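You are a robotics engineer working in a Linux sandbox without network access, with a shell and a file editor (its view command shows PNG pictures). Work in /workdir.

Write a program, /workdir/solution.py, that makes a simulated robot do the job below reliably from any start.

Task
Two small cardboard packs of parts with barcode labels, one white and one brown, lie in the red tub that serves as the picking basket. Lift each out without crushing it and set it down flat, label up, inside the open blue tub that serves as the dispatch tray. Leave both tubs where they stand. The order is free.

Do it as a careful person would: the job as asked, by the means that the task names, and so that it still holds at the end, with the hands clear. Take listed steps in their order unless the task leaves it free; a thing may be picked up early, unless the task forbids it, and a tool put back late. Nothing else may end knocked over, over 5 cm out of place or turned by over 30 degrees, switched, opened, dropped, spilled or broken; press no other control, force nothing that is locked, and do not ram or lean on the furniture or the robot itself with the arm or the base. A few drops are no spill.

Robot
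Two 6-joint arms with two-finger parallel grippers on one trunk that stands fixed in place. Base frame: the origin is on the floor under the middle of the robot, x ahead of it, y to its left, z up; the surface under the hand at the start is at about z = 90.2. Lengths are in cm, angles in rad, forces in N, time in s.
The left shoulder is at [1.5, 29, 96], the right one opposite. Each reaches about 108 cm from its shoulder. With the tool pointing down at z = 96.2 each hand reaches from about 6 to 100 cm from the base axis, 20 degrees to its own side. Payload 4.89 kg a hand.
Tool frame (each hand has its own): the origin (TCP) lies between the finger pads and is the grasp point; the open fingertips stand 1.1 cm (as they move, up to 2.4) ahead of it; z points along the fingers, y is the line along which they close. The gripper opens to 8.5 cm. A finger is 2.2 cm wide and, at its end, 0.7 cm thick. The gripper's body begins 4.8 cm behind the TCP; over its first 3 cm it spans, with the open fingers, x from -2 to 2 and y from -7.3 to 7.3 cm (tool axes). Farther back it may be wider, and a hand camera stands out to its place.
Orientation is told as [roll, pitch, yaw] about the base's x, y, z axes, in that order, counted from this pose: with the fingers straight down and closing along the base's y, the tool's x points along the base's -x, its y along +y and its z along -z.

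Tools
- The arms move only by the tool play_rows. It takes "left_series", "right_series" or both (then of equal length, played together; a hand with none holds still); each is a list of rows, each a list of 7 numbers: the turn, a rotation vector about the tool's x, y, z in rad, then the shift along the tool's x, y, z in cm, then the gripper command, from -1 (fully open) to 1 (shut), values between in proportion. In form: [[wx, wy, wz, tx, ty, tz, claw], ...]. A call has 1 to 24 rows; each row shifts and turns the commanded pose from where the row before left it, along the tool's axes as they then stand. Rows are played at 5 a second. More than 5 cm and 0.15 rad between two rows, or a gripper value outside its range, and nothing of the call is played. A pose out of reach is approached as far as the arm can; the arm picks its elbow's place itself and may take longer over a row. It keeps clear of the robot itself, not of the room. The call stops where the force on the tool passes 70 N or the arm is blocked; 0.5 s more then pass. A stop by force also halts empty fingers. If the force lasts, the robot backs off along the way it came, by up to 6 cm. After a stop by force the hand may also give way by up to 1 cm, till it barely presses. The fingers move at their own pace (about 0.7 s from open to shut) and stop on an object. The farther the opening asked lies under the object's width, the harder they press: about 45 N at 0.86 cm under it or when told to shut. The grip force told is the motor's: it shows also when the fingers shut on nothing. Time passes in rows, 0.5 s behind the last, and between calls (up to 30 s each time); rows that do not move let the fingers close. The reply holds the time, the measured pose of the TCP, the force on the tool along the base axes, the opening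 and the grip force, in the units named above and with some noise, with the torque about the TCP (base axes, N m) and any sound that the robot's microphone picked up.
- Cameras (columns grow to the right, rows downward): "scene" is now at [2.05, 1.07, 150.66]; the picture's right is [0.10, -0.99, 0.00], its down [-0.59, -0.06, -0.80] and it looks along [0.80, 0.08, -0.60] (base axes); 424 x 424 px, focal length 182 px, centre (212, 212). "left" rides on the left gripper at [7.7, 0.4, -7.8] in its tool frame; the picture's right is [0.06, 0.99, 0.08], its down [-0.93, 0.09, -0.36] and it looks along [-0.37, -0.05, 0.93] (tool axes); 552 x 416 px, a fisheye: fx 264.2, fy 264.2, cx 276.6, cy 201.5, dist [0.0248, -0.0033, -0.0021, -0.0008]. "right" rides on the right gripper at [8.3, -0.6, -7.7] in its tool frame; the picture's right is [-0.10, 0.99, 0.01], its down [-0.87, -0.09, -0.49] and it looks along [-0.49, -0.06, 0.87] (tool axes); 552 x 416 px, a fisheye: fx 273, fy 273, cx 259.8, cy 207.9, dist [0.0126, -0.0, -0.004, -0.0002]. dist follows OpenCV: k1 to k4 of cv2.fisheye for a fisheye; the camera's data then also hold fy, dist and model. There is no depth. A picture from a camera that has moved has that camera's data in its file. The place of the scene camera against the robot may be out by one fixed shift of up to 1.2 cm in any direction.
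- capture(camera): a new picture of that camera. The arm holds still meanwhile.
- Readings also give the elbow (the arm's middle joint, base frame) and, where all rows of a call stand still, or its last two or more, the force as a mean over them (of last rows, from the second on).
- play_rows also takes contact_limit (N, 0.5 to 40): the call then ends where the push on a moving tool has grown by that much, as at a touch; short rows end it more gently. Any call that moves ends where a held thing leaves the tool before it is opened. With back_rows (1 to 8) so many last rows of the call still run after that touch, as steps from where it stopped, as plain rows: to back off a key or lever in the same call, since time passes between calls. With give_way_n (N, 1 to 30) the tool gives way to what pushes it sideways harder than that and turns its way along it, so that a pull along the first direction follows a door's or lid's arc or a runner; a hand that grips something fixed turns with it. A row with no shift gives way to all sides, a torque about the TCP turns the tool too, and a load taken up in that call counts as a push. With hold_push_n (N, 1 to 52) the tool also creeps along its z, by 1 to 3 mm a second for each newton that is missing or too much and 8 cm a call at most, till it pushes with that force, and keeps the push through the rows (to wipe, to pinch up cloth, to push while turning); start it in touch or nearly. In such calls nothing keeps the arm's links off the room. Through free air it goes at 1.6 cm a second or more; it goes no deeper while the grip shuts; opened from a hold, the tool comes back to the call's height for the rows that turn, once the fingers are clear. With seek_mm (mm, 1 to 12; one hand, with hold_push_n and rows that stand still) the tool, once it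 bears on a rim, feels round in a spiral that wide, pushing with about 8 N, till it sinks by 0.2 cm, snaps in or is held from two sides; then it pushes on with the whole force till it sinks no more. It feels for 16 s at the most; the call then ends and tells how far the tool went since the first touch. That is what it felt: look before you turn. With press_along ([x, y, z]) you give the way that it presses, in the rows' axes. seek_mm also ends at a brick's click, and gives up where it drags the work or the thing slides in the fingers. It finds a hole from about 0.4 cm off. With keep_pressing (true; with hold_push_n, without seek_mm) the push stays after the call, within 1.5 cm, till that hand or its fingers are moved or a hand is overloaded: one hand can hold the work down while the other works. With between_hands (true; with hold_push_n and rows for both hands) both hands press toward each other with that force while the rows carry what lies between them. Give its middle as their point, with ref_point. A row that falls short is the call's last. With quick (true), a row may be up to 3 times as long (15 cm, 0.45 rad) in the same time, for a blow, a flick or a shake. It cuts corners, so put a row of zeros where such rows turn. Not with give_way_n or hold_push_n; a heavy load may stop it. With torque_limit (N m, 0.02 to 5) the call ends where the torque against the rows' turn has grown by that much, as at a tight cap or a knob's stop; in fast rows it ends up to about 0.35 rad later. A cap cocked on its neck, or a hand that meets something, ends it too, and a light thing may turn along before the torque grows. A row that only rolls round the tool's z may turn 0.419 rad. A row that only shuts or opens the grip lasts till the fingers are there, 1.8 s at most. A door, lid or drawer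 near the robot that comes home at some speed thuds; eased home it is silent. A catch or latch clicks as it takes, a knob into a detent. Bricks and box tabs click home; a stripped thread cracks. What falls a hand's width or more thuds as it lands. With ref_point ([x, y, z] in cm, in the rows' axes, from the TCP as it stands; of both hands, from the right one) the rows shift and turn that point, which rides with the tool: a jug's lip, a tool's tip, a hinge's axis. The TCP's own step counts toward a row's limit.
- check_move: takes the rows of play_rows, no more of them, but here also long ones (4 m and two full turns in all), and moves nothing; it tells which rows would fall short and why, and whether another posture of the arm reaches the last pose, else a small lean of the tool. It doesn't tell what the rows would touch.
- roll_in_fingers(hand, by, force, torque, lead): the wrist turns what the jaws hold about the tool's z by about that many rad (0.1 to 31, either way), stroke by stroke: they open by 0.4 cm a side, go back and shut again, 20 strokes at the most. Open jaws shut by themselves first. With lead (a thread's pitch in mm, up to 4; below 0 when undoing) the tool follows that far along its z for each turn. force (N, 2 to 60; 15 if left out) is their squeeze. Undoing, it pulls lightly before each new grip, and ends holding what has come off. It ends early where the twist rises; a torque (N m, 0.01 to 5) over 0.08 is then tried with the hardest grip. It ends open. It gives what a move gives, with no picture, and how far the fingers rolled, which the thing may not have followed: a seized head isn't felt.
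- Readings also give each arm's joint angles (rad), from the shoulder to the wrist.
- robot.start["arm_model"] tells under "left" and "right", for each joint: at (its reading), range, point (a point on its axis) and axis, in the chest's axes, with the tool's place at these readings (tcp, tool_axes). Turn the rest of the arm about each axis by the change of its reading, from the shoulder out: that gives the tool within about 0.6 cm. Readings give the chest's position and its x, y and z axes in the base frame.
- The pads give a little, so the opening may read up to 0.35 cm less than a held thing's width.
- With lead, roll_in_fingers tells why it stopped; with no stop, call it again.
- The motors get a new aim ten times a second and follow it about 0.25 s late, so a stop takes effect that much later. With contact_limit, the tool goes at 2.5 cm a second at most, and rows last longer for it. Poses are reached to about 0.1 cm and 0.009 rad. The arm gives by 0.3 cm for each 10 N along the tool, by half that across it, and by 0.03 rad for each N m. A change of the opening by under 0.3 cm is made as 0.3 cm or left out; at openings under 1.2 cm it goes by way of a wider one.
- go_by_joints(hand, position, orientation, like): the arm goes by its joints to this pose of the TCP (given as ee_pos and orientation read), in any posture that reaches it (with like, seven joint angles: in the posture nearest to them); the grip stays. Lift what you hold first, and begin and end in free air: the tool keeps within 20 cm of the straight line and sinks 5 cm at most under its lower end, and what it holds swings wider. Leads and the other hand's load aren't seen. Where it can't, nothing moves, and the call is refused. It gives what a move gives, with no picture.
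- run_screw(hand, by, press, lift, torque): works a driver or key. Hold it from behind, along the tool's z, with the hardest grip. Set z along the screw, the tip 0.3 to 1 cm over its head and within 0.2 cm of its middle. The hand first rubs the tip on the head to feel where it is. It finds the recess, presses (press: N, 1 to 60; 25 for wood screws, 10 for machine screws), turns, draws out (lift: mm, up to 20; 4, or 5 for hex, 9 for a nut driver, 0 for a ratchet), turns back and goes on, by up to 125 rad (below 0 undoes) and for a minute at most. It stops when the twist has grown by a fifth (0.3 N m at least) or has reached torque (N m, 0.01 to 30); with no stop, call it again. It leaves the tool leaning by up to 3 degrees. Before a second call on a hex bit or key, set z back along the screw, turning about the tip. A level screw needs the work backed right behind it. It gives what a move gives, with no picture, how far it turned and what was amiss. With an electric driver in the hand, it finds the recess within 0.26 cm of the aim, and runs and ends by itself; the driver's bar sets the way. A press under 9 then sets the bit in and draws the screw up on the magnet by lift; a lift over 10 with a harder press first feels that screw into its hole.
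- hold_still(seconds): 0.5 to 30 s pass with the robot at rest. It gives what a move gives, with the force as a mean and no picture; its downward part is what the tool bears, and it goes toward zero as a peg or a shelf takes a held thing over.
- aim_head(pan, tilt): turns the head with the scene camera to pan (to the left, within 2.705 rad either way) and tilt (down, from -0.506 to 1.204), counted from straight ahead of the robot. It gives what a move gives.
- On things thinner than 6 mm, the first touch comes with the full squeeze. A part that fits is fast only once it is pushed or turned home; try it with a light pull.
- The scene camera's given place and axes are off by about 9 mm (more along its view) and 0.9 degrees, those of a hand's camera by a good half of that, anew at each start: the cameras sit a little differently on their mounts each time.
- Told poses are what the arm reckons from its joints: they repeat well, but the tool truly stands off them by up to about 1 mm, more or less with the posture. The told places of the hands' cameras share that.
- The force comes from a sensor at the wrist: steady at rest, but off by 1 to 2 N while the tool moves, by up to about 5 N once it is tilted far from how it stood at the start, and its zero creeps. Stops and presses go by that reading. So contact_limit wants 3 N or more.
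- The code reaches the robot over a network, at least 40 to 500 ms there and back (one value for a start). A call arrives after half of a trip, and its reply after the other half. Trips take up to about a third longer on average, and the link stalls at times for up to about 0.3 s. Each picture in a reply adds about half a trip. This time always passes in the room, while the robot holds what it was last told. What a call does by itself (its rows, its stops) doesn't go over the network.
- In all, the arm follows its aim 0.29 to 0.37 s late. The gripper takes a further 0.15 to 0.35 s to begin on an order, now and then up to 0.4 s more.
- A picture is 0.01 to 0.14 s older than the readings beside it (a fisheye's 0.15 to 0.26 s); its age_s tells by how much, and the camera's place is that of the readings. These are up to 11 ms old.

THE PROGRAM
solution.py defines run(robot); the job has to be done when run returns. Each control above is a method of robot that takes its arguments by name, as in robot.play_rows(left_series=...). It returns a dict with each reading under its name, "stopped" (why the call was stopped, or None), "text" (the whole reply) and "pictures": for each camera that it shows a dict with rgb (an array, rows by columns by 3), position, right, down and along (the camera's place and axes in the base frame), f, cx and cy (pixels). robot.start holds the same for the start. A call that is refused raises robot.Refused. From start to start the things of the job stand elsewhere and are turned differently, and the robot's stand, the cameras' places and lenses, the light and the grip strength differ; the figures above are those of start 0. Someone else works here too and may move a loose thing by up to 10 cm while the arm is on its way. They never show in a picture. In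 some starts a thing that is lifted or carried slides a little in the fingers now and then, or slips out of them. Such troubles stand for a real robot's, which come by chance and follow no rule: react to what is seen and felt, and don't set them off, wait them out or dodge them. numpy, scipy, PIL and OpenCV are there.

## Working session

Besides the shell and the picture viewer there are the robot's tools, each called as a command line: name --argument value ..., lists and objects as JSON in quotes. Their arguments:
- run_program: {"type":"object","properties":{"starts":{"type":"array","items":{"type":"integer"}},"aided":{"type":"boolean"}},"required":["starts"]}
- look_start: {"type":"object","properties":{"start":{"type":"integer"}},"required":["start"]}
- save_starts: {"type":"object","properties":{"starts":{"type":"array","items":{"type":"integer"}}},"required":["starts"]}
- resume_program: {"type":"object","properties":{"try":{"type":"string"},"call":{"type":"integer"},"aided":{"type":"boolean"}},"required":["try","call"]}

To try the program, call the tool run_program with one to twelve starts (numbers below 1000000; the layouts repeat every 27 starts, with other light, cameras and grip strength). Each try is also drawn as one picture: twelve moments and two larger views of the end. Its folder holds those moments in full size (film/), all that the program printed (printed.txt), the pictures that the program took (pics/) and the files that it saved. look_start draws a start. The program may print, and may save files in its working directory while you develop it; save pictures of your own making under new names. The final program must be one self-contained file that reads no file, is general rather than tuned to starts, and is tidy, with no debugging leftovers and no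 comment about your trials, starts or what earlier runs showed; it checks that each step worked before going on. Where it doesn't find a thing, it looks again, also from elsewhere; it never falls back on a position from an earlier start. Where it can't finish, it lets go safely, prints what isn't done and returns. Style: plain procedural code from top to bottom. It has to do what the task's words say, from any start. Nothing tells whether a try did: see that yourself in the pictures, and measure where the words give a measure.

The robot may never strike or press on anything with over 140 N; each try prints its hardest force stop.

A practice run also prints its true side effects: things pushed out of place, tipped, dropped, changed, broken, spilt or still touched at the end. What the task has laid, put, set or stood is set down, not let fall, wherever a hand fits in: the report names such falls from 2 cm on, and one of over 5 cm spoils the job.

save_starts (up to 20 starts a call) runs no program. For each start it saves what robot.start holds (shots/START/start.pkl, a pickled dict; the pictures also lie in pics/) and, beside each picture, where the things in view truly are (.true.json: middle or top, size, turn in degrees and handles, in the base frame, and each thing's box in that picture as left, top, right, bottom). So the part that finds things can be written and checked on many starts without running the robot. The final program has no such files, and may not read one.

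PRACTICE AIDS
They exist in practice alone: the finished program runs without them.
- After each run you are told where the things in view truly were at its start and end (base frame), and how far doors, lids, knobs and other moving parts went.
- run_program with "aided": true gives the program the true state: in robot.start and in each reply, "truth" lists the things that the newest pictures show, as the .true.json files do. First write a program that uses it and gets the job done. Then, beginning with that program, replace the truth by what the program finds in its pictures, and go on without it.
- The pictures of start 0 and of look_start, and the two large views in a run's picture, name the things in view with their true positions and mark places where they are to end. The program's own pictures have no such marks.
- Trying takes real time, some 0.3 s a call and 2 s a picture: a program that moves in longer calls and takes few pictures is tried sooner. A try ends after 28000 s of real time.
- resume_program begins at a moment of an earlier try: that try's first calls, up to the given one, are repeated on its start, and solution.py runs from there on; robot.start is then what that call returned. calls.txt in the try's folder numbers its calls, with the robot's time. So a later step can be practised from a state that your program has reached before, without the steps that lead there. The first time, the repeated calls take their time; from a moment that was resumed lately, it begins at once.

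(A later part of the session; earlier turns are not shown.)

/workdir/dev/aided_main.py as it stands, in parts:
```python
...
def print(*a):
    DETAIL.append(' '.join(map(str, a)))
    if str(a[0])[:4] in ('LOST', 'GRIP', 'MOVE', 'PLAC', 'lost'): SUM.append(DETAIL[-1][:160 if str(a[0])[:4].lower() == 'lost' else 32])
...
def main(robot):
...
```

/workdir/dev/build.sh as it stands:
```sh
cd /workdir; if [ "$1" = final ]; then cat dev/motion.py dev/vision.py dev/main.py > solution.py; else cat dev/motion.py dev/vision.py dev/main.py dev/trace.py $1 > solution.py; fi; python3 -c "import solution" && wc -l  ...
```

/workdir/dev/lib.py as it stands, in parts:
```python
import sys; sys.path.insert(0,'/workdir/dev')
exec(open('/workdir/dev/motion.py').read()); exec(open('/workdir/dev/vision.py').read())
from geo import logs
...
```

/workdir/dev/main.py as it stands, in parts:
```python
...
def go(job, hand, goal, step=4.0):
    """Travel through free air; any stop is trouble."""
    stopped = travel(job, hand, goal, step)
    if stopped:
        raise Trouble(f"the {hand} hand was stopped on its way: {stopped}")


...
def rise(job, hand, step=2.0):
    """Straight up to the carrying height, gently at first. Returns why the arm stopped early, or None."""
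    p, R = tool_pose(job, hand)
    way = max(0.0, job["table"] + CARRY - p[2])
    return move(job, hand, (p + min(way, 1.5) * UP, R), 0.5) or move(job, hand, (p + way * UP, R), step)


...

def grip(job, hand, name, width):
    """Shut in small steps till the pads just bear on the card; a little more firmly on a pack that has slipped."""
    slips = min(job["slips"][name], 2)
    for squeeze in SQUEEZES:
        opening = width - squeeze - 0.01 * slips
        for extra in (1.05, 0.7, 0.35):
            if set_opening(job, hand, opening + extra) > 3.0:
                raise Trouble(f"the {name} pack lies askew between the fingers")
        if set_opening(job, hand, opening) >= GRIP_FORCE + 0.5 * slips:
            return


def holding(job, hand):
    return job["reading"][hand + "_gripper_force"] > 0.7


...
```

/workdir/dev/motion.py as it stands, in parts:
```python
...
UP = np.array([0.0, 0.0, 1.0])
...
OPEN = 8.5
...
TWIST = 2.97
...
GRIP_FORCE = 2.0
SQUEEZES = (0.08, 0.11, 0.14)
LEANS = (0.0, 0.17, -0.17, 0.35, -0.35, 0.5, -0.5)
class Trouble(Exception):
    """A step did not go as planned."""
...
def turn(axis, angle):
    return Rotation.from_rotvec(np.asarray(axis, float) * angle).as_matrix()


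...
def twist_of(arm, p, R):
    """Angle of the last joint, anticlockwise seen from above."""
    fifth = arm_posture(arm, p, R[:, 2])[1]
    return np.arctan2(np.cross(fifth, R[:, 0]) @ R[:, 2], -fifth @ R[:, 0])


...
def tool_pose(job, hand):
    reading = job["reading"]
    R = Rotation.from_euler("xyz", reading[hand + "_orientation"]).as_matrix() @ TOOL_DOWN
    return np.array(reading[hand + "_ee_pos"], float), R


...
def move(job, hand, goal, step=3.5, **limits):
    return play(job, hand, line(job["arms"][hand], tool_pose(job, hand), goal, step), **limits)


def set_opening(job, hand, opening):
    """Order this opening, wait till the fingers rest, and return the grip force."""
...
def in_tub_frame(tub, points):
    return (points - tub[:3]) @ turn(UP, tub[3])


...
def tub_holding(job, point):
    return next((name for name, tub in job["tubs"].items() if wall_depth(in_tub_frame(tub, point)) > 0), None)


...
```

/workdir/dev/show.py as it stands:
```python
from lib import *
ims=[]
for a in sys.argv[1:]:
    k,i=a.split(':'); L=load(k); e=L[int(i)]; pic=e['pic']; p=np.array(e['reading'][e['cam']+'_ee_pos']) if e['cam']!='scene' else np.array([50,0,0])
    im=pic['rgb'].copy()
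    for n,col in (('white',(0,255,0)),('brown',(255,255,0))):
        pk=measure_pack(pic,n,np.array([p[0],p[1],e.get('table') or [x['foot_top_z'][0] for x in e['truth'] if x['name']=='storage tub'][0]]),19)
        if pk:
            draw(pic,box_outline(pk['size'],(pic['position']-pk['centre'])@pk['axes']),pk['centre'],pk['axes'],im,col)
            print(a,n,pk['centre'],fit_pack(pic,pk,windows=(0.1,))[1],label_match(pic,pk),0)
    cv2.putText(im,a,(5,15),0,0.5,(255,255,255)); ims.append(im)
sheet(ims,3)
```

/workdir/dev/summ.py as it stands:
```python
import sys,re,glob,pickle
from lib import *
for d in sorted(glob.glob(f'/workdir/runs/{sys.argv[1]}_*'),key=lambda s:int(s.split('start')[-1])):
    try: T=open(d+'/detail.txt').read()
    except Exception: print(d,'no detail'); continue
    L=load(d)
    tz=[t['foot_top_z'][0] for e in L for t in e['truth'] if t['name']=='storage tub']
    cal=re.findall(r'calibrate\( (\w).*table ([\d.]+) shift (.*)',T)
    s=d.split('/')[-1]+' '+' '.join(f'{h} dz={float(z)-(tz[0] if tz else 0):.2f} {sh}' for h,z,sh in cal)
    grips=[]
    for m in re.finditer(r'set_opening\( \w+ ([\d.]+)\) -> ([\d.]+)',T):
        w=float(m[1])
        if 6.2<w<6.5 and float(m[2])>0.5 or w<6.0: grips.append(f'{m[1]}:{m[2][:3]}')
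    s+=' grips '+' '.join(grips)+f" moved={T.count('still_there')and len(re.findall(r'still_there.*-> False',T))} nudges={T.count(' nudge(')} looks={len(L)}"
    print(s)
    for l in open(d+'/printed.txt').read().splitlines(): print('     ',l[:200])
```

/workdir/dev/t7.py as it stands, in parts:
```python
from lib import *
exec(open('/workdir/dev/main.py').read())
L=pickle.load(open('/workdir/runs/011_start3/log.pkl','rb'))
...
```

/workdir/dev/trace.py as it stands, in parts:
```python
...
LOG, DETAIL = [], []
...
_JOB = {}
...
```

```bash
cd /workdir/dev && python3 summ.py 012 | cut -c1-80,400-; grep -n -A22 "plan_nudge" ../runs/012_start3/detail.txt | cut -c1-300 | head -40; grep -h "sag(\|lower(" ../runs/012_*/detail.txt | cut -c1-200
```

```text
012_start1 l dz=0.27 [0.69, 0.3, -0.72] grips 6.42:1.3 6.42:1.0 6.42:0.7 6.42:1.
      white | free 0.31: 7.52>7.24 | free 0.33: 7.52>7.24 | free 0.36: 7.63>7.24
      brown | 0.08/0.33: 6.2>5.96/0.6 | 0.08/0.33: 6.25>5.96/1.3 | 0.08/0.36: 6.
012_start3 l dz=0.17 [-0.3, 0.17, -1.02] grips 6.42:2.2 6.42:0.8 6.42:2.9 6.42:0
      white | free 0.31: 7.52>7.26 | free 0.33: 7.52>7.26 | free 0.36: 7.64>7.26
      brown | 0.08/0.33: 6.23>5.97/1.6 | 0.08/0.33: 6.23>5.97/0.9 | 0.08/0.36: 6
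012_start32 l dz=0.12 [0.04, 0.04, -0.43] grips 6.42:2.8 6.42:1.2 6.42:4.3 6.42:
      white | free 0.31: 7.52>7.23 | free 0.33: 7.52>7.23 | free 0.36: 7.65>7.23
      brown | 0.08/0.33: 6.24>5.95/2.3 | 0.08/0.33: 6.24>6.02/1.1 | 0.08/0.36: 6
164: 259.9 plan_nudge( brown@[47.56, 0.19, 92.17] yaw 100.4 up [-0.0, 0.0, 1.0] [white@[36.91, 67.99, 91.92] yaw 155.7 up [0.0, 0.0, 1.0]]) -> left c=1.0 p=[48.31, 0.33, 93.64] z=[-0.1, -0.02, -1.0] 
165- 263.2 travel( left ([48.31, 0.33, 111.37],[-0.1, -0.02, -1.0]) 3.00) -> None | [48.16, 0.39, 111.44] F=[-0.2, 0.4, 0.3] w=8.51 g=0.1
166- 264.4 look( left) -> pic #19 brown[47.5, 0.1, 92.0]/100.0/0 white[36.9, 68.1, 91.8]/156.0/0 tub[50.2, 1.5, 96.3]/100.0/0
167- 264.4 measure_pack(pic brown [47.56, 0.19, 89.37] 15.00) -> brown@[47.68, 0.25, 92.23] yaw 100.7 up [-0.0, 0.0, 1.0] 
168- 264.4 see_pack( pic brown [47.56, 0.19, 92.17] 15.00) -> brown@[47.68, 0.23, 92.17] yaw 100.7 up [-0.0, 0.0, 1.0] 
169- 264.4 still_there( left brown 0.70) -> True 
170- 267.3 travel( left ([48.44, 0.37, 99.14],[-0.1, -0.02, -1.0]) 3.00) -> None | [48.46, 0.35, 99.09] F=[-0.1, 0.2, 0.7] w=8.51 g=0.1
171- 268.5 look( left) -> pic #20 brown[47.5, 0.1, 92.0]/100.0/0 white[36.9, 68.1, 91.8]/156.0/0 tub[50.2, 1.5, 96.3]/100.0/0
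172- 268.5 measure_pack(pic brown [47.68, 0.23, 89.37] 15.00) -> brown@[47.64, 0.07, 92.02] yaw 100.4 up [0.0, 0.0, 1.0] 
173- 268.5 see_pack( pic brown [47.68, 0.23, 92.17] 15.00) -> brown@[47.65, 0.14, 92.17] yaw 100.4 up [0.0, 0.0, 1.0] 
174- 268.5 still_there( left brown 0.45) -> True 
175- 270.4 move( left ([48.4, 0.28, 98.94],[-0.1, -0.02, -1.0]) 0.30) -> None | [48.4, 0.32, 98.93] F=[-0.1, 0.3, 0.1] w=8.51 g=0.1
176- 270.4 hover( left brown ([48.31, 0.33, 93.64],[-0.1, -0.02, -1.0])) -> ([48.4, 0.28, 93.64],[-0.1, -0.02, -1.0]) 
177- 275.7 move( left ([48.4, 0.28, 93.64],[-0.1, -0.02, -1.0]) 0.25) -> None | [48.27, 0.28, 93.6] F=[0.2, 0.6, 0.3] w=8.51 g=0.0
178- 276.8 move( left ([48.27, 0.28, 93.8],[-0.1, -0.02, -1.0])) -> None | [48.26, 0.27, 93.82] F=[-0.3, 0.3, -0.2] w=8.51 g=0.0
179- 279.5 move( left ([50.63, 0.71, 93.8],[-0.1, -0.02, -1.0]) 0.30) -> None | [50.67, 0.73, 93.78] F=[-0.4, 0.2, 0.4] w=8.51 g=0.4
180- 281.0 move( left ([50.67, 0.73, 95.28],[-0.1, -0.01, -0.99]) 0.50) -> None | [50.67, 0.73, 95.27] F=[0.0, 0.7, -0.2] w=8.51 g=0.1
181- 283.7 move( left ([50.67, 0.73, 111.37],[-0.1, -0.01, -0.99]) 2.00) -> None | [50.66, 0.87, 111.42] F=[0.1, 0.4, -0.8] w=8.51 g=0.1
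182- 283.7 nudge( left c=1.0 p=[48.31, 0.33, 93.64] z=[-0.1, -0.02, -1.0]) -> None 
183- 291.1 travel( left ([41.75, 64.55, 120.37],[0.0, 0.0, -1.0]) 4.00) -> None | [42.06, 64.6, 120.0] F=[0.4, 0.1, -0.5] w=8.51 g=0.1
184- 292.3 look( left) -> pic #21 brown[49.5, 0.5, 92.0]/101.0/0 white[36.9, 68.1, 91.8]/156.0/0 tub[41.8, 65.7, 96.3]/156.0/0
185- 292.3 measure_pack(pic white [42.18, 65.49, 89.37] 19.00) -> white@[36.9, 68.17, 92.13] yaw 153.9 up [-0.0, -0.0, 1.0] 
186- 292.3 see_pack( pic white [42.18, 65.49, 89.37, 2.71] 19.00) -> white@[36.9, 68.23, 91.92] yaw 153.9 up [-0.0, -0.0, 1.0] 
 198.4 sag( left white ([0.13, 0.0, 0.83],[0.0, -0.0, -1.0])) -> 0.40 
 214.9 lower( left ([51.03, -0.73, 93.84],[-0.0, -0.0, -1.0])) -> -0.21 
 216.0 sag( left white ([0.13, 0.0, 0.83],[0.0, -0.0, -1.0])) -> 0.16 
 336.1 sag( left brown ([0.15, 0.0, 0.47],[0.0, 0.0, -1.0])) -> 0.37 
 352.7 lower( left ([53.96, -12.66, 93.74],[-0.0, -0.0, -1.0])) -> -0.19 
 353.8 sag( left brown ([0.15, 0.0, 0.47],[0.0, 0.0, -1.0])) -> 0.15 
 212.8 sag( left white ([-0.08, 0.0, 0.83],[0.0, -0.0, -1.0])) -> 0.20 
 231.0 lower( left ([36.79, 67.93, 92.75],[-0.0, 0.0, -1.0])) -> -0.10 
 232.2 sag( left white ([-0.08, 0.0, 0.83],[0.0, -0.0, -1.0])) -> 0.12 
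 423.1 sag( left brown ([0.07, -0.0, 0.47],[-0.0, -0.0, -1.0])) -> 0.25 
 443.6 lower( left ([47.7, 62.96, 92.64],[0.0, 0.0, -1.0])) -> -0.07 
 444.9 sag( left brown ([0.07, -0.0, 0.47],[-0.0, -0.0, -1.0])) -> 0.09 
 212.2 sag( left white ([-0.03, 0.0, 0.74],[-0.0, 0.0, -1.0])) -> 0.32 
 230.4 lower( left ([72.74, 58.1, 94.01],[-0.0, 0.0, -1.0])) -> -0.01 
 231.7 sag( left white ([-0.03, 0.0, 0.74],[-0.0, 0.0, -1.0])) -> 0.27 
 357.5 sag( left brown ([0.08, -0.0, 0.56],[0.0, 0.0, -1.0])) -> 0.32 
 384.8 lower( left ([61.18, 61.51, 94.08],[0.0, 0.0, -1.0])) -> 0.00 
 386.1 sag( left brown ([0.08, -0.0, 0.56],[0.0, 0.0, -1.0])) -> 0.26 
```

```bash
cd /workdir/dev && python3 - <<'EOF'
p='/workdir/dev/main.py'; s=open(p).read()
old=s[s.index('def grip('):s.index('def holding')]
new='''def grip(job, hand, name, width):
    """Shut in small steps till the pads just bear on the card; a little more firmly on a pack that has slipped."""
    wanted = GRIP_FORCE + 0.5 * min(job["slips"][name], 2)
    for room in (0.97, 0.62):
        if set_opening(job, hand, width + room) > 3.0:
            raise Trouble(f"the {name} pack lies askew between the fingers")
    for squeeze in SQUEEZES:
        set_opening(job, hand, width - squeeze + FINGER_STEP)
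        if set_opening(job, hand, width - squeeze) >= wanted:
            return


'''
s=s.replace(old,new); open(p,'w').write(s)
p='/workdir/dev/motion.py'; s=open(p).read()
s=s.replace('SQUEEZES = (0.08, 0.11, 0.14)','SQUEEZES = np.linspace(0.08, 0.15, 8)\nFINGER_STEP = 0.35'); open(p,'w').write(s)
EOF
cat > exp_shove.py <<'EOF'

_look_round = look_round
def look_round(job):
    _look_round(job)
    tub = job["tubs"]["red"]
    print("offsets", {n: in_tub_frame(tub, p["centre"])[:2].round(1).tolist() for n, p in job["packs"].items() if tub_holding(job, p["centre"]) == "red"}, "tub", tub[:2].round(1).tolist())
    if _JOB.get("shoved") or not job["shift"]: return
    _JOB["shoved"] = 1
    rng = np.random.default_rng(); hand = job["busy"]
    for name, pack in list(job["packs"].items()):
        side = rng.choice([-1, 1]); w = pack["size"][1]
        gap = rng.choice(GAPS)
        way = side * turn(UP, tub[3])[:, 1]
        y = way * rng.choice([1, -1])
        R = np.column_stack([np.cross(y, -UP), y, -UP])
        if R[:, 0] @ (tub[:3] - pack["centre"]) < 0: R = R @ turn(UP, np.pi)
        if abs(twist_of(job["arms"][hand], pack["centre"], R)) > TWIST: continue
        R0 = turn(np.cross(UP, way), 0.2) @ R
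        p = pack["centre"] - way * (w / 2 + 1.0); p[2] = job["table"] + 4.0
        go(job, hand, (p + 19 * UP, R0)); set_opening(job, hand, 0.0)
        move(job, hand, (p, R0), 2.0)
        now = side * in_tub_frame(tub, pack["centre"])[1]
        goal = 8.7 - w / 2 - gap
        move(job, hand, (p + way * (goal - now + 0.25), R), 0.4)
        move(job, hand, (tool_pose(job, hand)[0] - way * 0.5, R), 0.4)
        rise(job, hand); set_opening(job, hand, OPEN)
        print("shoved", name, "gap", gap)
    look_round(job)
GAPS = [0.0, 0.4, 0.8, 1.2]
_nudge = nudge
def nudge(job, plan):
    _nudge(job, plan)
    print("nudged", plan["name"], round(plan["cost"], 1), plan["pose"][1][:, 2].round(2), "depth", round(plan["depth"], 2), "drag" if " 0.15) " in "".join(DETAIL[-6:]) else "scoop")
EOF
sh build.sh dev/exp_shove.py
```

```text
1089 solution.py
```

run_program --starts '[11,13,9,4]' --aided true

```text
start 11: the program ran to its end; ended at 511 s after 258 calls; force stops 1, the hardest at 73 N; side effects: box o rings broken; tub red was pushed out of place; picture: runs/013_start11/film.png
truly, at the start (base frame, cm): o-rings box middle [50.8, 48.6, 92.6], turned -80.0 degrees; tub blue top [57.4, 2.9, 90.1], turned 88.0 degrees; cup hooks box middle [52.9, 36.8, 92.4], turned -80.0 degrees; storage tub middle [57.5, 3.4, 96.9], turned 88.0 degrees; storage tub middle [52.0, 42.2, 96.9], turned -80.0 degrees
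truly, at the end (base frame, cm): o-rings box middle [57.8, 10.0, 92.2], turned 88.0 degrees; tub blue top [57.4, 2.9, 90.1], turned 88.0 degrees; cup hooks box middle [60.6, 38.6, 92.4], turned -79.0 degrees; storage tub middle [64.9, 45.3, 96.9], turned -79.0 degrees; kraft paper roll middle [64.7, -57.0, 101.8], turned 136.0 degrees; twine offcut middle [91.5, 56.3, 90.0]
offsets {'white': [5.9, 0.1], 'brown': [-6.0, 0.1]} tub [51.8, 42.7]
shoved white gap 0.0
shoved brown gap 0.4
offsets {'white': [6.2, -5.5], 'brown': [-3.4, 1.8]} tub [51.1, 43.0]
nudged white 21.7 [-0.33 -0.21 -0.92] depth 0.97 drag
offsets {'white': [6.2, -5.4], 'brown': [-3.4, 1.8]} tub [53.0, 43.4]
nudged white 19.6 [-0.35 -0.05 -0.94] depth 1.14 drag
offsets {'white': [6.3, -5.4], 'brown': [-3.4, 1.8]} tub [54.8, 43.9]
nudged white 19.5 [-0.35 -0.06 -0.94] depth 1.14 drag
offsets {'white': [6.2, -5.3], 'brown': [-3.4, 1.8]} tub [56.8, 44.3]
nudged white 19.2 [-0.35 -0.06 -0.94] depth 1.14 drag
offsets {'white': [6.2, -5.3], 'brown': [-3.4, 1.8]} tub [58.7, 44.7]
nudged white 18.6 [-0.35 -0.06 -0.94] depth 1.14 drag
offsets {'white': [6.3, -5.2], 'brown': [-3.4, 1.8]} tub [60.6, 45.1]
Trouble: the fingers do not fit round a pack
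offsets {'white': [6.3, -5.4]} tub [60.7, 45.1]
nudged white 19.4 [-0.35 -0.06 -0.94] depth 1.14 drag
offsets {'white': [6.3, -5.2]} tub [62.7, 45.5]
Trouble: the fingers do not fit round a pack
offsets {'white': [6.3, -5.3]} tub [62.7, 45.5]
nudged white 18.9 [-0.35 -0.06 -0.94] depth 1.14 drag
offsets {'white': [6.3, -5.1]} tub [64.6, 45.8]
Trouble: the fingers do not fit round a pack
offsets {'white': [6.3, -5.1]} tub [64.6, 45.8]
Trouble: the fingers do not fit round a pack
offsets {'white': [6.3, -5.1]} tub [64.6, 45.8]
Trouble: the fingers do not fit round a pack
offsets {'white': [6.3, -5.1]} tub [64.6, 45.8]
Trouble: the fingers do not fit round a pack
Not done: the white pack has not been set down label up in the blue tub.

start 13: the program ran to its end; ended at 1359 s after 600 calls; force stops 0; side effects: none; picture: runs/013_start13/film.png
truly, at the start (base frame, cm): o-rings box middle [55.5, -2.5, 92.1], turned 95.0 degrees; tub blue top [51.1, 51.9, 89.6], turned 4.0 degrees; cup hooks box middle [54.4, 9.5, 91.8], turned 95.0 degrees; storage tub middle [51.6, 52.0, 96.3], turned 4.0 degrees; storage tub middle [54.9, 4.0, 96.3], turned 95.0 degrees
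truly, at the end (base frame, cm): o-rings box middle [49.9, -2.4, 92.1], turned 94.0 degrees; cup hooks box middle [49.5, 9.1, 91.8], turned 95.0 degrees; storage tub middle [54.9, 4.0, 96.3], turned 95.0 degrees; kraft paper roll middle [51.6, -59.3, 101.3], turned 35.0 degrees
depth 1.64 scoop
offsets {'white': [6.1, 4.7], 'brown': [-5.5, 5.5]} tub [54.8, 3.4]
nudged brown 20.7 [-0.35 -0.03 -0.94] depth 1.64 scoop
offsets {'white': [6.1, 4.7], 'brown': [-5.5, 5.5]} tub [54.8, 3.4]
nudged brown 20.9 [-0.35 -0.02 -0.94] depth 1.64 scoop
offsets {'white': [6.0, 4.7], 'brown': [-5.5, 5.5]} tub [54.8, 3.4]
nudged brown 20.7 [-0.35 -0.03 -0.94] depth 1.64 scoop
offsets {'white': [6.1, 4.7], 'brown': [-5.5, 5.5]} tub [54.8, 3.4]
nudged brown 20.6 [-0.35 -0.03 -0.94] depth 1.64 scoop
offsets {'white': [6.0, 4.7], 'brown': [-5.5, 5.5]} tub [54.8, 3.4]
nudged brown 20.7 [-0.35 -0.02 -0.94] depth 1.64 scoop
offsets {'white': [6.1, 4.7], 'brown': [-5.5, 5.5]} tub [54.8, 3.5]
nudged brown 20.8 [-0.35 -0.02 -0.94] depth 1.64 scoop
offsets {'white': [6.1, 4.7], 'brown': [-5.5, 5.4]} tub [54.8, 3.4]
nudged brown 20.7 [-0.35 -0.02 -0.94] depth 1.64 scoop
offsets {'white': [6.0, 4.7], 'brown': [-5.5, 5.5]} tub [54.8, 3.4]
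nudged brown 20.7 [-0.35 -0.03 -0.94] depth 1.64 scoop
offsets {'white': [6.1, 4.7], 'brown': [-5.5, 5.5]} tub [54.8, 3.4]
nudged brown 20.9 [-0.35 -0.03 -0.94] depth 1.64 scoop
offsets {'white': [6.0, 4.7], 'brown': [-5.5, 5.5]} tub [54.8, 3.4]
nudged brown 20.8 [-0.35 -0.02 -0.94] depth 1.64 scoop
offsets {'white': [6.1, 4.7], 'brown': [-5.5, 5.5]} tub [54.8, 3.4]
nudged brown 21.0 [-0.35 -0.02 -0.94] depth 1.64 scoop
offsets {'white': [6.1, 4.7], 'brown': [-5.6, 5.5]} tub [54.8, 3.4]
nudged brown 21.0 [-0.35 -0.03 -0.94] depth 1.64 scoop
offsets {'white': [6.0, 4.7], 'brown': [-5.5, 5.5]} tub [54.8, 3.4]
nudged brown 21.1 [-0.35 -0.02 -0.94] depth 1.64 scoop
offsets {'white': [6.1, 4.7], 'brown': [-5.5, 5.5]} tub [54.8, 3.4]
nudged brown 20.9 [-0.35 -0.02 -0.94] depth 1.64 scoop
offsets {'white': [6.1, 4.7], 'brown': [-5.5, 5.5]} tub [54.8, 3.4]
nudged brown 21.0 [-0.35 -0.03 -0.94] depth 1.64 scoop
offsets {'white': [6.1, 4.8], 'brown': [-5.5, 5.5]} tub [54.8, 3.4]
nudged brown 20.9 [-0.35 -0.03 -0.94] depth 1.64 scoop
offsets {'white': [6.0, 4.8], 'brown': [-5.5, 5.5]} tub [54.8, 3.4]
nudged brown 21.2 [-0.35 -0.02 -0.94] depth 1.64 scoop
offsets {'white': [6.1, 4.7], 'brown': [-5.5, 5.5]} tub [54.8, 3.4]
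nudged brown 20.8 [-0.35 -0.02 -0.94] depth 1.64 scoop
offsets {'white': [6.1, 4.8], 'brown': [-5.6, 5.5]} tub [54.8, 3.4]
nudged brown 20.9 [-0.35 -0.02 -0.94] depth 1.64 scoop
Not done: the white pack has not been set down label up in the blue tub.
Not done: the brown pack has not been set down label up in the blue tub.

start 9: the program ran to its end; ended at 411 s after 233 calls; force stops 0; side effects: none; picture: runs/013_start9/film.png
truly, at the start (base frame, cm): o-rings box middle [51.6, 38.5, 92.9], turned 25.0 degrees; tub blue top [47.5, -4.6, 90.4], turned 108.0 degrees; cup hooks box middle [62.5, 43.5, 92.6], turned 25.0 degrees; storage tub middle [47.4, -4.1, 97.1], turned 108.0 degrees; storage tub middle [57.5, 41.2, 97.1], turned 25.0 degrees; twine length middle [88.5, 59.8, 90.3]
truly, at the end (base frame, cm): o-rings box middle [49.2, 43.6, 92.9], turned 24.0 degrees; cup hooks box middle [45.5, 0.7, 92.6], turned 107.0 degrees; storage tub middle [57.5, 41.2, 97.1], turned 25.0 degrees; kraft paper roll middle [51.0, -54.4, 102.1], turned 58.0 degrees
Trouble: the views of the brown pack do not agree
offsets {'white': [6.1, -0.3], 'brown': [-6.1, -0.5]} tub [57.0, 41.3]
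offsets {'white': [6.1, -0.4], 'brown': [-6.2, -0.6]} tub [56.9, 41.5]
shoved white gap 1.2
shoved brown gap 1.2
offsets {'white': [5.9, -4.2], 'brown': [-6.2, 5.6]} tub [56.9, 41.5]
nudged white 8.4 [ 0.14 -0.32 -0.94] depth 1.14 scoop
offsets {'white': [6.3, -1.4], 'brown': [-6.2, 5.6]} tub [56.9, 41.5]
nudged brown 23.8 [-0.29  0.25 -0.92] depth 1.47 scoop
Trouble: the brown pack is not where it was
offsets {'white': [6.3, -1.3], 'brown': [-6.2, 5.5]} tub [56.9, 41.5]
nudged brown 23.3 [-0.29  0.25 -0.92] depth 1.47 scoop
Trouble: the brown pack is not where it was
offsets {'white': [6.3, -1.3], 'brown': [-6.2, 5.6]} tub [56.9, 41.5]
nudged brown 23.7 [-0.29  0.25 -0.92] depth 1.47 scoop
nudged brown 13.8 [-0.29  0.25 -0.92] depth 1.47 scoop
Trouble: the fingers do not fit round a pack
offsets {'brown': [-6.2, 5.5]} tub [56.9, 41.5]
nudged brown 23.4 [-0.29  0.26 -0.92] depth 1.47 scoop
Trouble: the brown pack is not where it was
offsets {'brown': [-6.2, 5.6]} tub [56.9, 41.5]
nudged brown 23.6 [-0.29  0.26 -0.92] depth 1.47 scoop
Trouble: the brown pack is not where it was
Not done: the white pack has not been set down label up in the blue tub.
Not done: the brown pack has not been set down label up in the blue tub.

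start 4: the program ran to its end; ended at 281 s after 144 calls; force stops 0; side effects: none; picture: runs/013_start4/film.png
truly, at the start (base frame, cm): o-rings box middle [61.0, -22.9, 93.1], turned 104.0 degrees; tub blue top [53.2, 42.8, 90.6], turned 124.0 degrees; cup hooks box middle [58.2, -11.2, 92.9], turned 104.0 degrees; storage tub middle [52.9, 43.2, 97.4], turned 124.0 degrees; storage tub middle [59.5, -16.5, 97.4], turned 104.0 degrees
truly, at the end (base frame, cm): o-rings box middle [56.0, -24.1, 93.1], turned 103.0 degrees; cup hooks box middle [63.6, -9.9, 92.9], turned 104.0 degrees; storage tub middle [59.8, -16.5, 97.4], turned 103.0 degrees; kraft paper roll middle [66.8, -66.8, 102.3], turned 128.0 degrees
offsets {'white': [6.0, 0.0], 'brown': [-6.0, -0.0]} tub [59.5, -17.1]
shoved white gap 0.4
shoved brown gap 1.2
offsets {'white': [6.1, -5.3], 'brown': [-6.1, 5.3]} tub [59.8, -17.1]
Trouble: the fingers do not fit round a pack
offsets {'white': [6.1, -5.2], 'brown': [-6.1, 5.3]} tub [59.8, -17.1]
Trouble: the fingers do not fit round a pack
offsets {'white': [6.1, -5.2], 'brown': [-6.1, 5.3]} tub [59.8, -17.1]
Trouble: the fingers do not fit round a pack
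offsets {'white': [6.1, -5.3], 'brown': [-6.1, 5.3]} tub [59.8, -17.1]
Trouble: the fingers do not fit round a pack
offsets {'white': [6.1, -5.2], 'brown': [-6.1, 5.3]} tub [59.8, -17.1]
Trouble: the fingers do not fit round a pack
offsets {'white': [6.1, -5.3], 'brown': [-6.1, 5.3]} tub [59.8, -17.0]
Trouble: the fingers do not fit round a pack
Not done: the white pack has not been set down label up in the blue tub.
Not done: the brown pack has not been set down label up in the blue tub.
```

```bash
cd /workdir/runs && grep -n -B3 -A6 "stopped" 013_start11/detail.txt | cut -c1-330 | head -24; echo; grep -n -A22 "plan_nudge" 013_start13/detail.txt | cut -c1-330 | sed -n 1,75p | grep -v "measure_pack\|look(\|still_there"; head -12 013_start13/printed.txt
```

```text
54-  86.8 travel( left ([54.76, 49.28, 112.9],[0.2, 0.03, -0.98]) 4.00) -> None | [54.71, 49.3, 112.92] F=[0.1, -0.4, 0.5] w=8.48 g=0.1
55-  89.3 set_opening( left 0.00) -> 37.50 | [54.72, 49.31, 112.91] F=[0.1, -0.5, 0.7] w=0.0 g=37.5
56-  92.0 move( left ([54.76, 49.28, 93.9],[0.2, 0.03, -0.98]) 2.00) -> None | [55.03, 49.37, 96.77] F=[0.6, -1.8, 60.4] w=0.0 g=37.6
57:  93.9 move( left ([49.23, 48.33, 93.9],[-0.0, -0.0, -1.0]) 0.40) -> stopped in row 7 (left hand): the force on the tool passed its limit at 73 N (the readings are from after the  | [53.85, 49.37, 96.49] F=[0.0, 0.3, 7.1] w=0.0 g=0.1
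58-  95.2 move( left ([54.34, 49.45, 96.49],[-0.0, -0.0, -1.0]) 0.40) -> None | [54.37, 49.42, 96.47] F=[-1.1, -0.6, 7.3] w=0.0 g=0.1
59-  96.6 move( left ([54.37, 49.42, 97.97],[0.01, 0.0, -1.0]) 0.50) -> None | [54.35, 49.4, 97.75] F=[-0.1, -0.1, -0.7] w=0.0 g=0.3
60-  98.9 move( left ([54.37, 49.42, 111.9],[0.01, 0.0, -1.0]) 2.00) -> None | [54.37, 49.38, 111.92] F=[-0.2, -0.4, 0.1] w=0.0 g=0.1
61- 101.3 set_opening( left 8.50) -> 0.00 | [54.37, 49.38, 111.92] F=[-0.3, -0.4, 0.0] w=8.52 g=0.0
62- 106.9 travel( left ([56.5, 3.08, 120.9],[0.0, 0.0, -1.0]) 4.00) -> None | [56.65, 3.28, 120.98] F=[0.0, 0.1, 0.1] w=8.52 g=0.2
63- 108.0 look( left) -> pic #10 brown[52.7, 46.8, 92.2]/-80.0/0 white[46.5, 36.0, 92.4]/-82.0/0 tub[57.5, 3.4, 96.9]/88.0/0
--
87- 124.0 still_there( left white 0.45) -> True 
88- 125.6 move( left ([48.24, 36.54, 98.55],[-0.33, -0.21, -0.92]) 0.30) -> None | [48.21, 36.48, 98.55] F=[1.1, -0.9, -0.4] w=8.52 g=0.1
89- 125.6 hover( left white ([48.25, 36.55, 93.25],[-0.33, -0.21, -0.92])) -> ([48.24, 36.54, 93.25],[-0.33, -0.21, -0.92]) 
90: 130.3 move( left ([48.24, 36.54, 93.25],[-0.33, -0.21, -0.92]) 0.25) -> stopped in row 20 (left hand): the force on the tool changed by as much as was asked; the commanded pose now l | [48.34, 36.56, 94.2] F=[1.1, -0.5, 0.8] w=8.52 g=0.1
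91- 133.8 move( left ([50.43, 36.79, 94.2],[-0.33, -0.21, -0.92]) 0.15) -> None | [50.41, 36.79, 94.13] F=[0.0, -1.2, 3.5] w=8.52 g=0.8
92- 135.2 move( left ([50.41, 36.79, 95.63],[-0.33, -0.21, -0.92]) 0.50) -> None | [50.4, 36.8, 95.48] F=[1.0, -0.7, -0.7] w=8.52 g=0.0
93- 137.7 move( left ([50.41, 36.79, 111.9],[-0.33, -0.21, -0.92]) 2.00) -> None | [50.41, 36.82, 111.9] F=[1.3, -0.6, -0.3] w=8.52 g=0.1
94- 137.7 nudge( left c=21.7 p=[48.25, 36.55, 93.25] z=[-0.33, -0.21, -0.92]) -> None 
95- 142.0 travel( left ([56.46, 3.06, 120.9],[0.0, 0.0, -1.0]) 4.00) -> None | [56.54, 3.03, 120.72] F=[0.1, 0.0, -0.1] w=8.52 g=0.0
96- 143.2 look( left) -> pic #14 brown[54.5, 47.2, 92.2]/-79.0/0 white[48.6, 36.3, 92.4]/-81.0/0 tub[57.5, 3.4, 96.9]/88.0/0
--
120- 158.2 still_there( left white 0.45) -> True 
121- 159.8 move( left ([50.19, 36.73, 98.39],[-0.35, -0.05, -0.94]) 0.30) -> None | [50.24, 36.72, 98.39] F=[0.4, -0.6, -0.3] w=8.52 g=0.0

77: 124.8 plan_nudge( white@[49.58, 9.02, 92.27] yaw 94.7 up [0.0, 0.0, 1.0] [brown@[49.87, -2.56, 92.52] yaw 94.2 up [-0.0, 0.0, 1.0]]) -> None 
78: 124.8 plan_nudge( brown@[49.87, -2.56, 92.52] yaw 94.2 up [-0.0, 0.0, 1.0] [white@[49.58, 9.02, 92.27] yaw 94.7 up [0.0, 0.0, 1.0]]) -> left c=20.6 p=[51.62, -2.43, 92.91] z=[-0.35, -0.03, -0.94] 
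79- 130.7 travel( left ([51.62, -2.43, 111.72],[-0.35, -0.03, -0.94]) 3.00) -> None | [51.52, -2.45, 111.78] F=[-0.3, 0.3, 0.3] w=8.51 g=0.0
82- 131.9 see_pack( pic brown [49.87, -2.56, 92.52] 15.00) -> brown@[49.98, -2.62, 92.52] yaw 94.5 up [-0.0, -0.0, 1.0] 
84- 135.6 travel( left ([51.73, -2.49, 98.41],[-0.35, -0.03, -0.94]) 3.00) -> None | [51.74, -2.46, 98.32] F=[-0.6, -0.2, 0.2] w=8.51 g=0.1
87- 136.9 see_pack( pic brown [49.98, -2.62, 92.52] 15.00) -> brown@[50.1, -2.31, 92.52] yaw 94.4 up [-0.0, -0.0, 1.0] 
89- 138.8 move( left ([51.85, -2.19, 98.21],[-0.35, -0.03, -0.94]) 0.30) -> None | [51.87, -2.24, 98.22] F=[-0.8, 0.1, 0.0] w=8.51 g=0.0
90- 138.8 hover( left brown ([51.62, -2.43, 92.91],[-0.35, -0.03, -0.94])) -> ([51.85, -2.19, 92.91],[-0.35, -0.03, -0.94]) 
91- 143.6 move( left ([51.85, -2.19, 92.91],[-0.35, -0.03, -0.94]) 0.25) -> stopped in row 20 (left hand): the force on the tool changed by as much as was asked; the commanded pose now l | [51.8, -2.29, 93.95] F=[-0.5, 0.0, 1.0] w=8.51 g=0.1
92- 144.6 move( left ([51.8, -2.29, 94.15],[-0.35, -0.03, -0.94])) -> None | [51.76, -2.28, 94.16] F=[-0.5, -0.2, -0.1] w=8.51 g=0.1
93- 147.8 move( left ([55.29, -2.04, 94.15],[-0.35, -0.03, -0.94]) 0.30) -> None | [55.25, -2.0, 94.11] F=[-1.2, 0.3, -0.3] w=8.51 g=0.1
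94- 149.3 move( left ([55.25, -2.0, 95.61],[-0.35, -0.02, -0.94]) 0.50) -> None | [55.24, -1.98, 95.6] F=[-0.8, 0.2, -0.7] w=8.51 g=0.1
95- 151.9 move( left ([55.25, -2.0, 111.72],[-0.35, -0.02, -0.94]) 2.00) -> None | [55.36, -1.96, 111.71] F=[-0.5, 0.2, -0.4] w=8.51 g=0.0
96- 151.9 nudge( left c=20.6 p=[51.62, -2.43, 92.91] z=[-0.35, -0.03, -0.94]) -> None 
97- 161.2 travel( left ([51.11, 50.81, 120.72],[0.0, 0.0, -1.0]) 4.00) -> None | [50.96, 50.87, 120.59] F=[0.1, 0.2, 0.0] w=8.51 g=0.1
100- 162.5 see_pack( pic white [51.06, 51.82, 89.72, 0.07] 19.00) -> None 
--
112: 168.5 plan_nudge( white@[49.55, 9.07, 92.27] yaw 94.9 up [0.0, 0.0, 1.0] [brown@[49.85, -2.55, 92.52] yaw 93.9 up [-0.0, 0.0, 1.0]]) -> None 
113: 168.5 plan_nudge( brown@[49.85, -2.55, 92.52] yaw 93.9 up [-0.0, 0.0, 1.0] [white@[49.55, 9.07, 92.27] yaw 94.9 up [0.0, 0.0, 1.0]]) -> left c=20.8 p=[51.59, -2.43, 92.91] z=[-0.35, -0.02, -0.94] 
114- 174.3 travel( left ([51.59, -2.43, 111.72],[-0.35, -0.02, -0.94]) 3.00) -> None | [51.68, -2.4, 111.68] F=[-0.5, 0.5, -0.5] w=8.51 g=0.1
117- 175.6 see_pack( pic brown [49.85, -2.55, 92.52] 15.00) -> brown@[49.9, -2.71, 92.52] yaw 94.8 up [-0.0, 0.0, 1.0] 
119- 178.4 travel( left ([51.64, -2.59, 98.41],[-0.35, -0.02, -0.94]) 3.00) -> None | [51.62, -2.63, 98.42] F=[-0.6, 0.4, 0.5] w=8.51 g=0.1
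122- 179.7 see_pack( pic brown [49.9, -2.71, 92.52] 15.00) -> brown@[49.71, -2.82, 92.52] yaw 94.4 up [-0.0, 0.0, 1.0] 
124- 181.6 move( left ([51.45, -2.7, 98.21],[-0.35, -0.02, -0.94]) 0.30) -> None | [51.52, -2.67, 98.23] F=[-0.5, 0.9, 0.4] w=8.51 g=0.1
125- 181.6 hover( left brown ([51.59, -2.43, 92.91],[-0.35, -0.02, -0.94])) -> ([51.45, -2.7, 92.91],[-0.35, -0.02, -0.94]) 
126- 186.2 move( left ([51.45, -2.7, 92.91],[-0.35, -0.02, -0.94]) 0.25) -> stopped in row 19 (left hand): the force on the tool changed by as much as was asked; the commanded pose now l | [51.4, -2.73, 93.98] F=[-0.6, -0.2, 1.3] w=8.51 g=0.1
127- 187.3 move( left ([51.4, -2.73, 94.18],[-0.35, -0.02, -0.94])) -> None | [51.41, -2.71, 94.16] F=[-0.5, -0.1, -0.2] w=8.51 g=0.1
128- 190.5 move( left ([54.89, -2.49, 94.18],[-0.35, -0.02, -0.94]) 0.30) -> None | [54.82, -2.51, 94.19] F=[-1.1, 0.1, -0.4] w=8.51 g=0.0
129- 192.0 move( left ([54.82, -2.51, 95.69],[-0.35, -0.02, -0.94]) 0.50) -> None | [54.83, -2.49, 95.64] F=[-0.6, -0.2, -0.6] w=8.51 g=0.1
130- 194.6 move( left ([54.82, -2.51, 111.72],[-0.35, -0.02, -0.94]) 2.00) -> None | [54.72, -2.47, 111.72] F=[-0.8, 0.3, -0.6] w=8.51 g=0.1
131- 194.6 nudge( left c=20.8 p=[51.59, -2.43, 92.91] z=[-0.35, -0.02, -0.94]) -> None 
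132- 203.9 travel( left ([51.13, 50.82, 120.72],[0.0, 0.0, -1.0]) 4.00) -> None | [51.18, 50.85, 120.73] F=[-0.2, 0.0, -0.6] w=8.51 g=0.1
135- 205.2 see_pack( pic white [51.04, 51.81, 89.72, 0.07] 19.00) -> None 
--
147: 211.9 plan_nudge( white@[49.56, 9.04, 92.27] yaw 94.6 up [0.0, 0.0, 1.0] [brown@[49.87, -2.53, 92.52] yaw 94.0 up [-0.0, 0.0, 1.0]]) -> None 
148: 211.9 plan_nudge( brown@[49.87, -2.53, 92.52] yaw 94.0 up [-0.0, 0.0, 1.0] [white@[49.56, 9.04, 92.27] yaw 94.6 up [0.0, 0.0, 1.0]]) -> left c=20.7 p=[51.61, -2.41, 92.91] z=[-0.35, -0.02, -0.94] 
149- 217.8 travel( left ([51.61, -2.41, 111.72],[-0.35, -0.02, -0.94]) 3.00) -> None | [51.58, -2.5, 111.66] F=[-0.1, 0.1, 0.1] w=8.51 g=0.1
152- 219.1 see_pack( pic brown [49.87, -2.53, 92.52] 15.00) -> brown@[50.0, -2.63, 92.52] yaw 94.4 up [-0.0, -0.0, 1.0] 
154- 222.8 travel( left ([51.74, -2.51, 98.41],[-0.35, -0.02, -0.94]) 3.00) -> None | [51.68, -2.64, 98.39] F=[-0.1, 0.2, -0.1] w=8.51 g=0.0
157- 224.0 see_pack( pic brown [50.0, -2.63, 92.52] 15.00) -> brown@[50.12, -2.34, 92.52] yaw 94.2 up [-0.0, -0.0, 1.0] 
159- 226.0 move( left ([51.87, -2.21, 98.21],[-0.35, -0.02, -0.94]) 0.30) -> None | [51.89, -2.19, 98.27] F=[-0.8, -0.2, -0.2] w=8.51 g=0.0
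160- 226.0 hover( left brown ([51.61, -2.41, 92.91],[-0.35, -0.02, -0.94])) -> ([51.87, -2.21, 92.91],[-0.35, -0.02, -0.94]) 
161- 230.7 move( left ([51.87, -2.21, 92.91],[-0.35, -0.02, -0.94]) 0.25) -> stopped in row 19 (left hand): the force on the tool changed by as much as was asked; the commanded pose now l | [51.94, -2.18, 93.97] F=[0.1, -0.1, 1.0] w=8.51 g=0.2
162- 231.7 move( left ([51.94, -2.18, 94.17],[-0.35, -0.02, -0.94])) -> None | [51.92, -2.18, 94.2] F=[-0.4, 0.0, -0.2] w=8.51 g=0.0
163- 235.0 move( left ([55.43, -1.94, 94.17],[-0.35, -0.02, -0.94]) 0.30) -> None | [55.52, -1.95, 94.13] F=[-1.0, -0.1, 0.0] w=8.51 g=0.0
164- 236.4 move( left ([55.52, -1.95, 95.63],[-0.35, -0.03, -0.94]) 0.50) -> None | [55.5, -1.96, 95.61] F=[-0.9, 0.1, -0.7] w=8.51 g=0.0
165- 239.1 move( left ([55.52, -1.95, 111.72],[-0.35, -0.03, -0.94]) 2.00) -> None | [55.64, -1.95, 111.75] F=[-0.5, 0.0, -0.7] w=8.51 g=0.2
166- 239.1 nudge( left c=20.7 p=[51.61, -2.41, 92.91] z=[-0.35, -0.02, -0.94]) -> None 
167- 248.4 travel( left ([51.11, 50.81, 120.72],[0.0, 0.0, -1.0]) 4.00) -> None | [51.13, 50.76, 120.96] F=[-0.5, -0.3, -0.4] w=8.51 g=0.1
170- 249.7 see_pack( pic white [51.06, 51.8, 89.72, 0.07] 19.00) -> None 
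--
offsets {'white': [6.0, -0.1], 'brown': [-6.1, -0.1]} tub [54.8, 3.4]
shoved white gap 1.2
shoved brown gap 0.8
offsets {'white': [6.1, 4.7], 'brown': [-5.5, 5.4]} tub [54.8, 3.4]
nudged brown 20.6 [-0.35 -0.03 -0.94] depth 1.64 scoop
offsets {'white': [6.1, 4.7], 'brown': [-5.5, 5.5]} tub [54.8, 3.4]
nudged brown 20.8 [-0.35 -0.02 -0.94] depth 1.64 scoop
offsets {'white': [6.0, 4.7], 'brown': [-5.5, 5.5]} tub [54.8, 3.4]
nudged brown 20.7 [-0.35 -0.02 -0.94] depth 1.64 scoop
offsets {'white': [6.1, 4.7], 'brown': [-5.5, 5.5]} tub [54.8, 3.4]
nudged brown 21.0 [-0.35 -0.02 -0.94] depth 1.64 scoop
offsets {'white': [6.1, 4.7], 'brown': [-5.5, 5.5]} tub [54.8, 3.4]
```

```bash
cd /workdir/runs && grep -n -B10 "do not agree" 013_start9/detail.txt | cut -c1-250 | head -12; grep -n -B6 "still_there raised" 013_start9/detail.txt | cut -c1-250 | head -8;  grep -n -B8 " nudge(" 013_start9/detail.txt | cut -c1-300 | head -30
```

```text
21-  24.4 plan_move( [white,brown]) -> plan white c=0.0 left c=0.0 p=[62.62, 43.54, 93.5] z=[-0.0, -0.0, -1.0] spot [45.54, 1.16, 92.75] 
22-  27.0 travel( left ([51.74, 38.39, 113.0],[0.0, 0.0, -1.0]) 4.00) -> None | [51.72, 38.46, 112.93] F=[-0.1, 0.0, 0.8] w=8.51 g=0.1
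23-  28.1 look( left) -> pic #5 brown[51.6, 38.5, 92.9]/25.0/0 white[62.5, 43.5, 92.6]/25.0/0 tub[57.5, 41.2, 97.1]/25.0/0
24-  28.1 measure_pack(pic brown [51.74, 38.39, 90.5] 9.00) -> brown@[51.68, 38.53, 93.12] yaw 23.3 up [-0.0, -0.0, 1.0] 
25-  35.0 travel( left ([51.74, 38.39, 113.0],[0.0, 0.0, -1.0]) 4.00) -> None | [51.73, 38.43, 112.96] F=[-0.2, -0.2, 0.8] w=8.51 g=0.1
26-  36.1 look( left) -> pic #6 brown[51.6, 38.5, 92.9]/25.0/0 white[62.5, 43.5, 92.6]/25.0/0 tub[57.5, 41.2, 97.1]/25.0/0
27-  36.1 measure_pack(pic brown [51.74, 38.39, 90.5] 9.00) -> brown@[51.72, 39.41, 90.68] yaw 24.1 up [0.0, 0.0, 1.0] 
28-  39.6 travel( left ([44.31, 36.75, 111.26],[0.42, 0.09, -0.9]) 4.00) -> None | [44.34, 36.75, 111.3] F=[0.2, 0.1, 0.6] w=8.51 g=0.1
29-  40.7 look( left) -> pic #7 brown[51.6, 38.5, 92.9]/25.0/0 white[62.5, 43.5, 92.6]/25.0/0 tub[57.5, 41.2, 97.1]/25.0/0 tub[47.4, -4.1, 97.1]/108.0/0
30-  40.7 measure_pack(pic brown [51.74, 38.39, 90.5] 9.00) -> brown@[51.92, 38.38, 91.03] yaw 23.9 up [0.0, 0.0, 1.0] 
31:   calibrate raised the views of the brown pack do not agree
156- 202.3 see_pack( pic brown [50.32, 43.68, 93.21] 15.00) -> brown@[49.27, 43.26, 93.21] yaw 21.6 up [0.0, -0.0, 1.0] 
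157- 202.3 still_there( left brown 0.70) -> True 
158- 204.7 travel( left ([49.82, 42.45, 99.26],[-0.29, 0.25, -0.92]) 3.00) -> None | [49.86, 42.5, 99.19] F=[-0.1, -0.2, 1.0] w=8.51 g=0.0
159- 205.8 look( left) -> pic #24 brown[49.2, 43.6, 92.9]/24.0/0 white[63.0, 42.7, 92.6]/23.0/0 tub[57.5, 41.2, 97.1]/25.0/0
160- 205.8 measure_pack(pic brown [49.27, 43.26, 90.41] 15.00) -> None 
161- 205.8 see_pack( pic brown [49.27, 43.26, 93.21] 15.00) -> None 
162:   still_there raised the brown pack is not where it was
--
116- 160.3 still_there( left white 0.45) -> True 
117- 161.9 move( left ([63.98, 40.29, 98.9],[0.14, -0.32, -0.94]) 0.30) -> None | [63.96, 40.32, 98.95] F=[-1.2, -0.8, 0.4] w=8.51 g=0.1
118- 161.9 hover( left white ([63.81, 40.63, 95.22],[0.14, -0.32, -0.94])) -> ([63.98, 40.29, 93.6],[0.14, -0.32, -0.94]) 
119- 167.0 move( left ([63.98, 40.29, 93.6],[0.14, -0.32, -0.94]) 0.25) -> None | [64.04, 40.23, 93.63] F=[-1.7, -1.1, 0.7] w=8.51 g=0.0
120- 167.8 move( left ([64.04, 40.23, 93.83],[0.14, -0.32, -0.94])) -> None | [64.02, 40.18, 93.74] F=[-1.8, -0.7, 0.5] w=8.51 g=0.0
121- 171.1 move( left ([62.6, 43.58, 93.83],[0.14, -0.32, -0.94]) 0.30) -> None | [62.55, 43.57, 93.92] F=[-0.9, -1.5, 0.6] w=8.51 g=0.3
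122- 172.3 move( left ([62.55, 43.57, 95.42],[0.15, -0.33, -0.93]) 0.50) -> None | [62.65, 43.55, 95.42] F=[-1.3, -1.0, -0.2] w=8.51 g=0.2
123- 174.8 move( left ([62.55, 43.57, 112.41],[0.15, -0.33, -0.93]) 2.00) -> None | [62.56, 43.59, 112.37] F=[-1.2, -1.0, 0.1] w=8.51 g=0.1
124: 174.8 nudge( left c=8.4 p=[63.81, 40.63, 95.22] z=[0.14, -0.32, -0.94]) -> None 
--
142- 192.0 look( left) -> pic #21 brown[49.2, 43.6, 92.9]/24.0/0 white[63.0, 42.7, 92.6]/23.0/0 tub[57.5, 41.2, 97.1]/25.0/0
143- 192.0 measure_pack(pic brown [48.92, 44.0, 90.41] 15.00) -> brown@[50.06, 43.44, 93.84] yaw 23.6 up [-0.0, -0.0, 1.0] 
144- 192.0 see_pack( pic brown [48.92, 44.0, 93.21] 15.00) -> brown@[49.83, 43.45, 93.21] yaw 23.6 up [-0.0, -0.0, 1.0] 
145- 193.8 look( left) -> pic #22 brown[49.2, 43.6, 92.9]/24.0/0 white[63.0, 42.7, 92.6]/23.0/0 tub[57.5, 41.2, 97.1]/25.0/0
146- 193.8 measure_pack(pic brown [49.83, 43.45, 90.41] 15.00) -> brown@[50.45, 43.67, 93.59] yaw 23.2 up [-0.0, -0.0, 1.0] 
147- 193.8 see_pack( pic brown [49.83, 43.45, 93.21] 15.00) -> brown@[50.32, 43.68, 93.21] yaw 23.2 up [-0.0, -0.0, 1.0] 
148- 193.8 still_there( left brown 0.70) -> False 
149- 193.8 hover( left brown ([49.8, 42.41, 93.76],[-0.29, 0.25, -0.92])) -> None 
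150: 193.8 nudge( left c=23.8 p=[49.8, 42.41, 93.76] z=[-0.29, 0.25, -0.92]) -> None 
--
186- 228.7 look( left) -> pic #27 brown[49.2, 43.6, 92.9]/24.0/0 white[63.0, 42.7, 92.6]/23.0/0 tub[57.5, 41.2, 97.1]/25.0/0
187- 228.7 measure_pack(pic brown [48.95, 43.99, 90.41] 15.00) -> brown@[50.03, 43.43, 93.85] yaw 23.6 up [-0.0, -0.0, 1.0] 
188- 228.7 see_pack( pic brown [48.95, 43.99, 93.21] 15.00) -> brown@[49.79, 43.43, 93.21] yaw 23.6 up [-0.0, -0.0, 1.0] 
189- 230.3 look( left) -> pic #28 brown[49.2, 43.6, 92.9]/24.0/0 white[63.0, 42.7, 92.6]/23.0/0 tub[57.5, 41.2, 97.1]/25.0/0
190- 230.3 measure_pack(pic brown [49.79, 43.43, 90.41] 15.00) -> brown@[49.99, 43.43, 93.79] yaw 24.2 up [-0.0, -0.0, 1.0] 
191- 230.3 see_pack( pic brown [49.79, 43.43, 93.21] 15.00) -> brown@[49.77, 43.44, 93.21] yaw 24.2 up [-0.0, -0.0, 1.0] 
192- 230.3 still_there( left brown 0.70) -> False 
193- 230.3 hover( left brown ([49.82, 42.4, 93.76],[-0.29, 0.25, -0.92])) -> None 
194: 230.3 nudge( left c=23.3 p=[49.82, 42.4, 93.76] z=[-0.29, 0.25, -0.92]) -> None 
--
```

```bash
cd /workdir/dev && python3 show.py 013_start9:5 013_start9:6 013_start9:7 013_start9:21 013_start9:24 013_start13:13
```

```text
013_start9:5 white [64.12 43.37 90.92] 0.8157615753242282 0.7203222529205469 0
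013_start9:5 brown [52.19 37.73 90.63] 0.8545592159015569 0.6107841620828135 0
013_start9:6 white [62.56 43.03 93.28] 0.9158006199745055 0.803979252847406 0
013_start9:6 brown [51.66 38.22 93.62] 0.8439437197229167 0.6773815116204216 0
013_start9:7 white [62.55 43.28 93.36] 0.9327077816407263 0.7947550485344191 0
013_start9:7 brown [51.92 38.38 91.03] 0.9040695232216179 0.7332818547905837 0
013_start9:21 brown [50.08 43.49 93.72] 0.8682268411404291 0.6929422667057659 0
013_start9:24 white [49.61 43.58 92.1 ] 0.7163768305397561 0.7441857955024667 0
013_start13:13 brown [50.08 -2.35 92.47] 0.9639023150522973 0.6033246486011169 0
```

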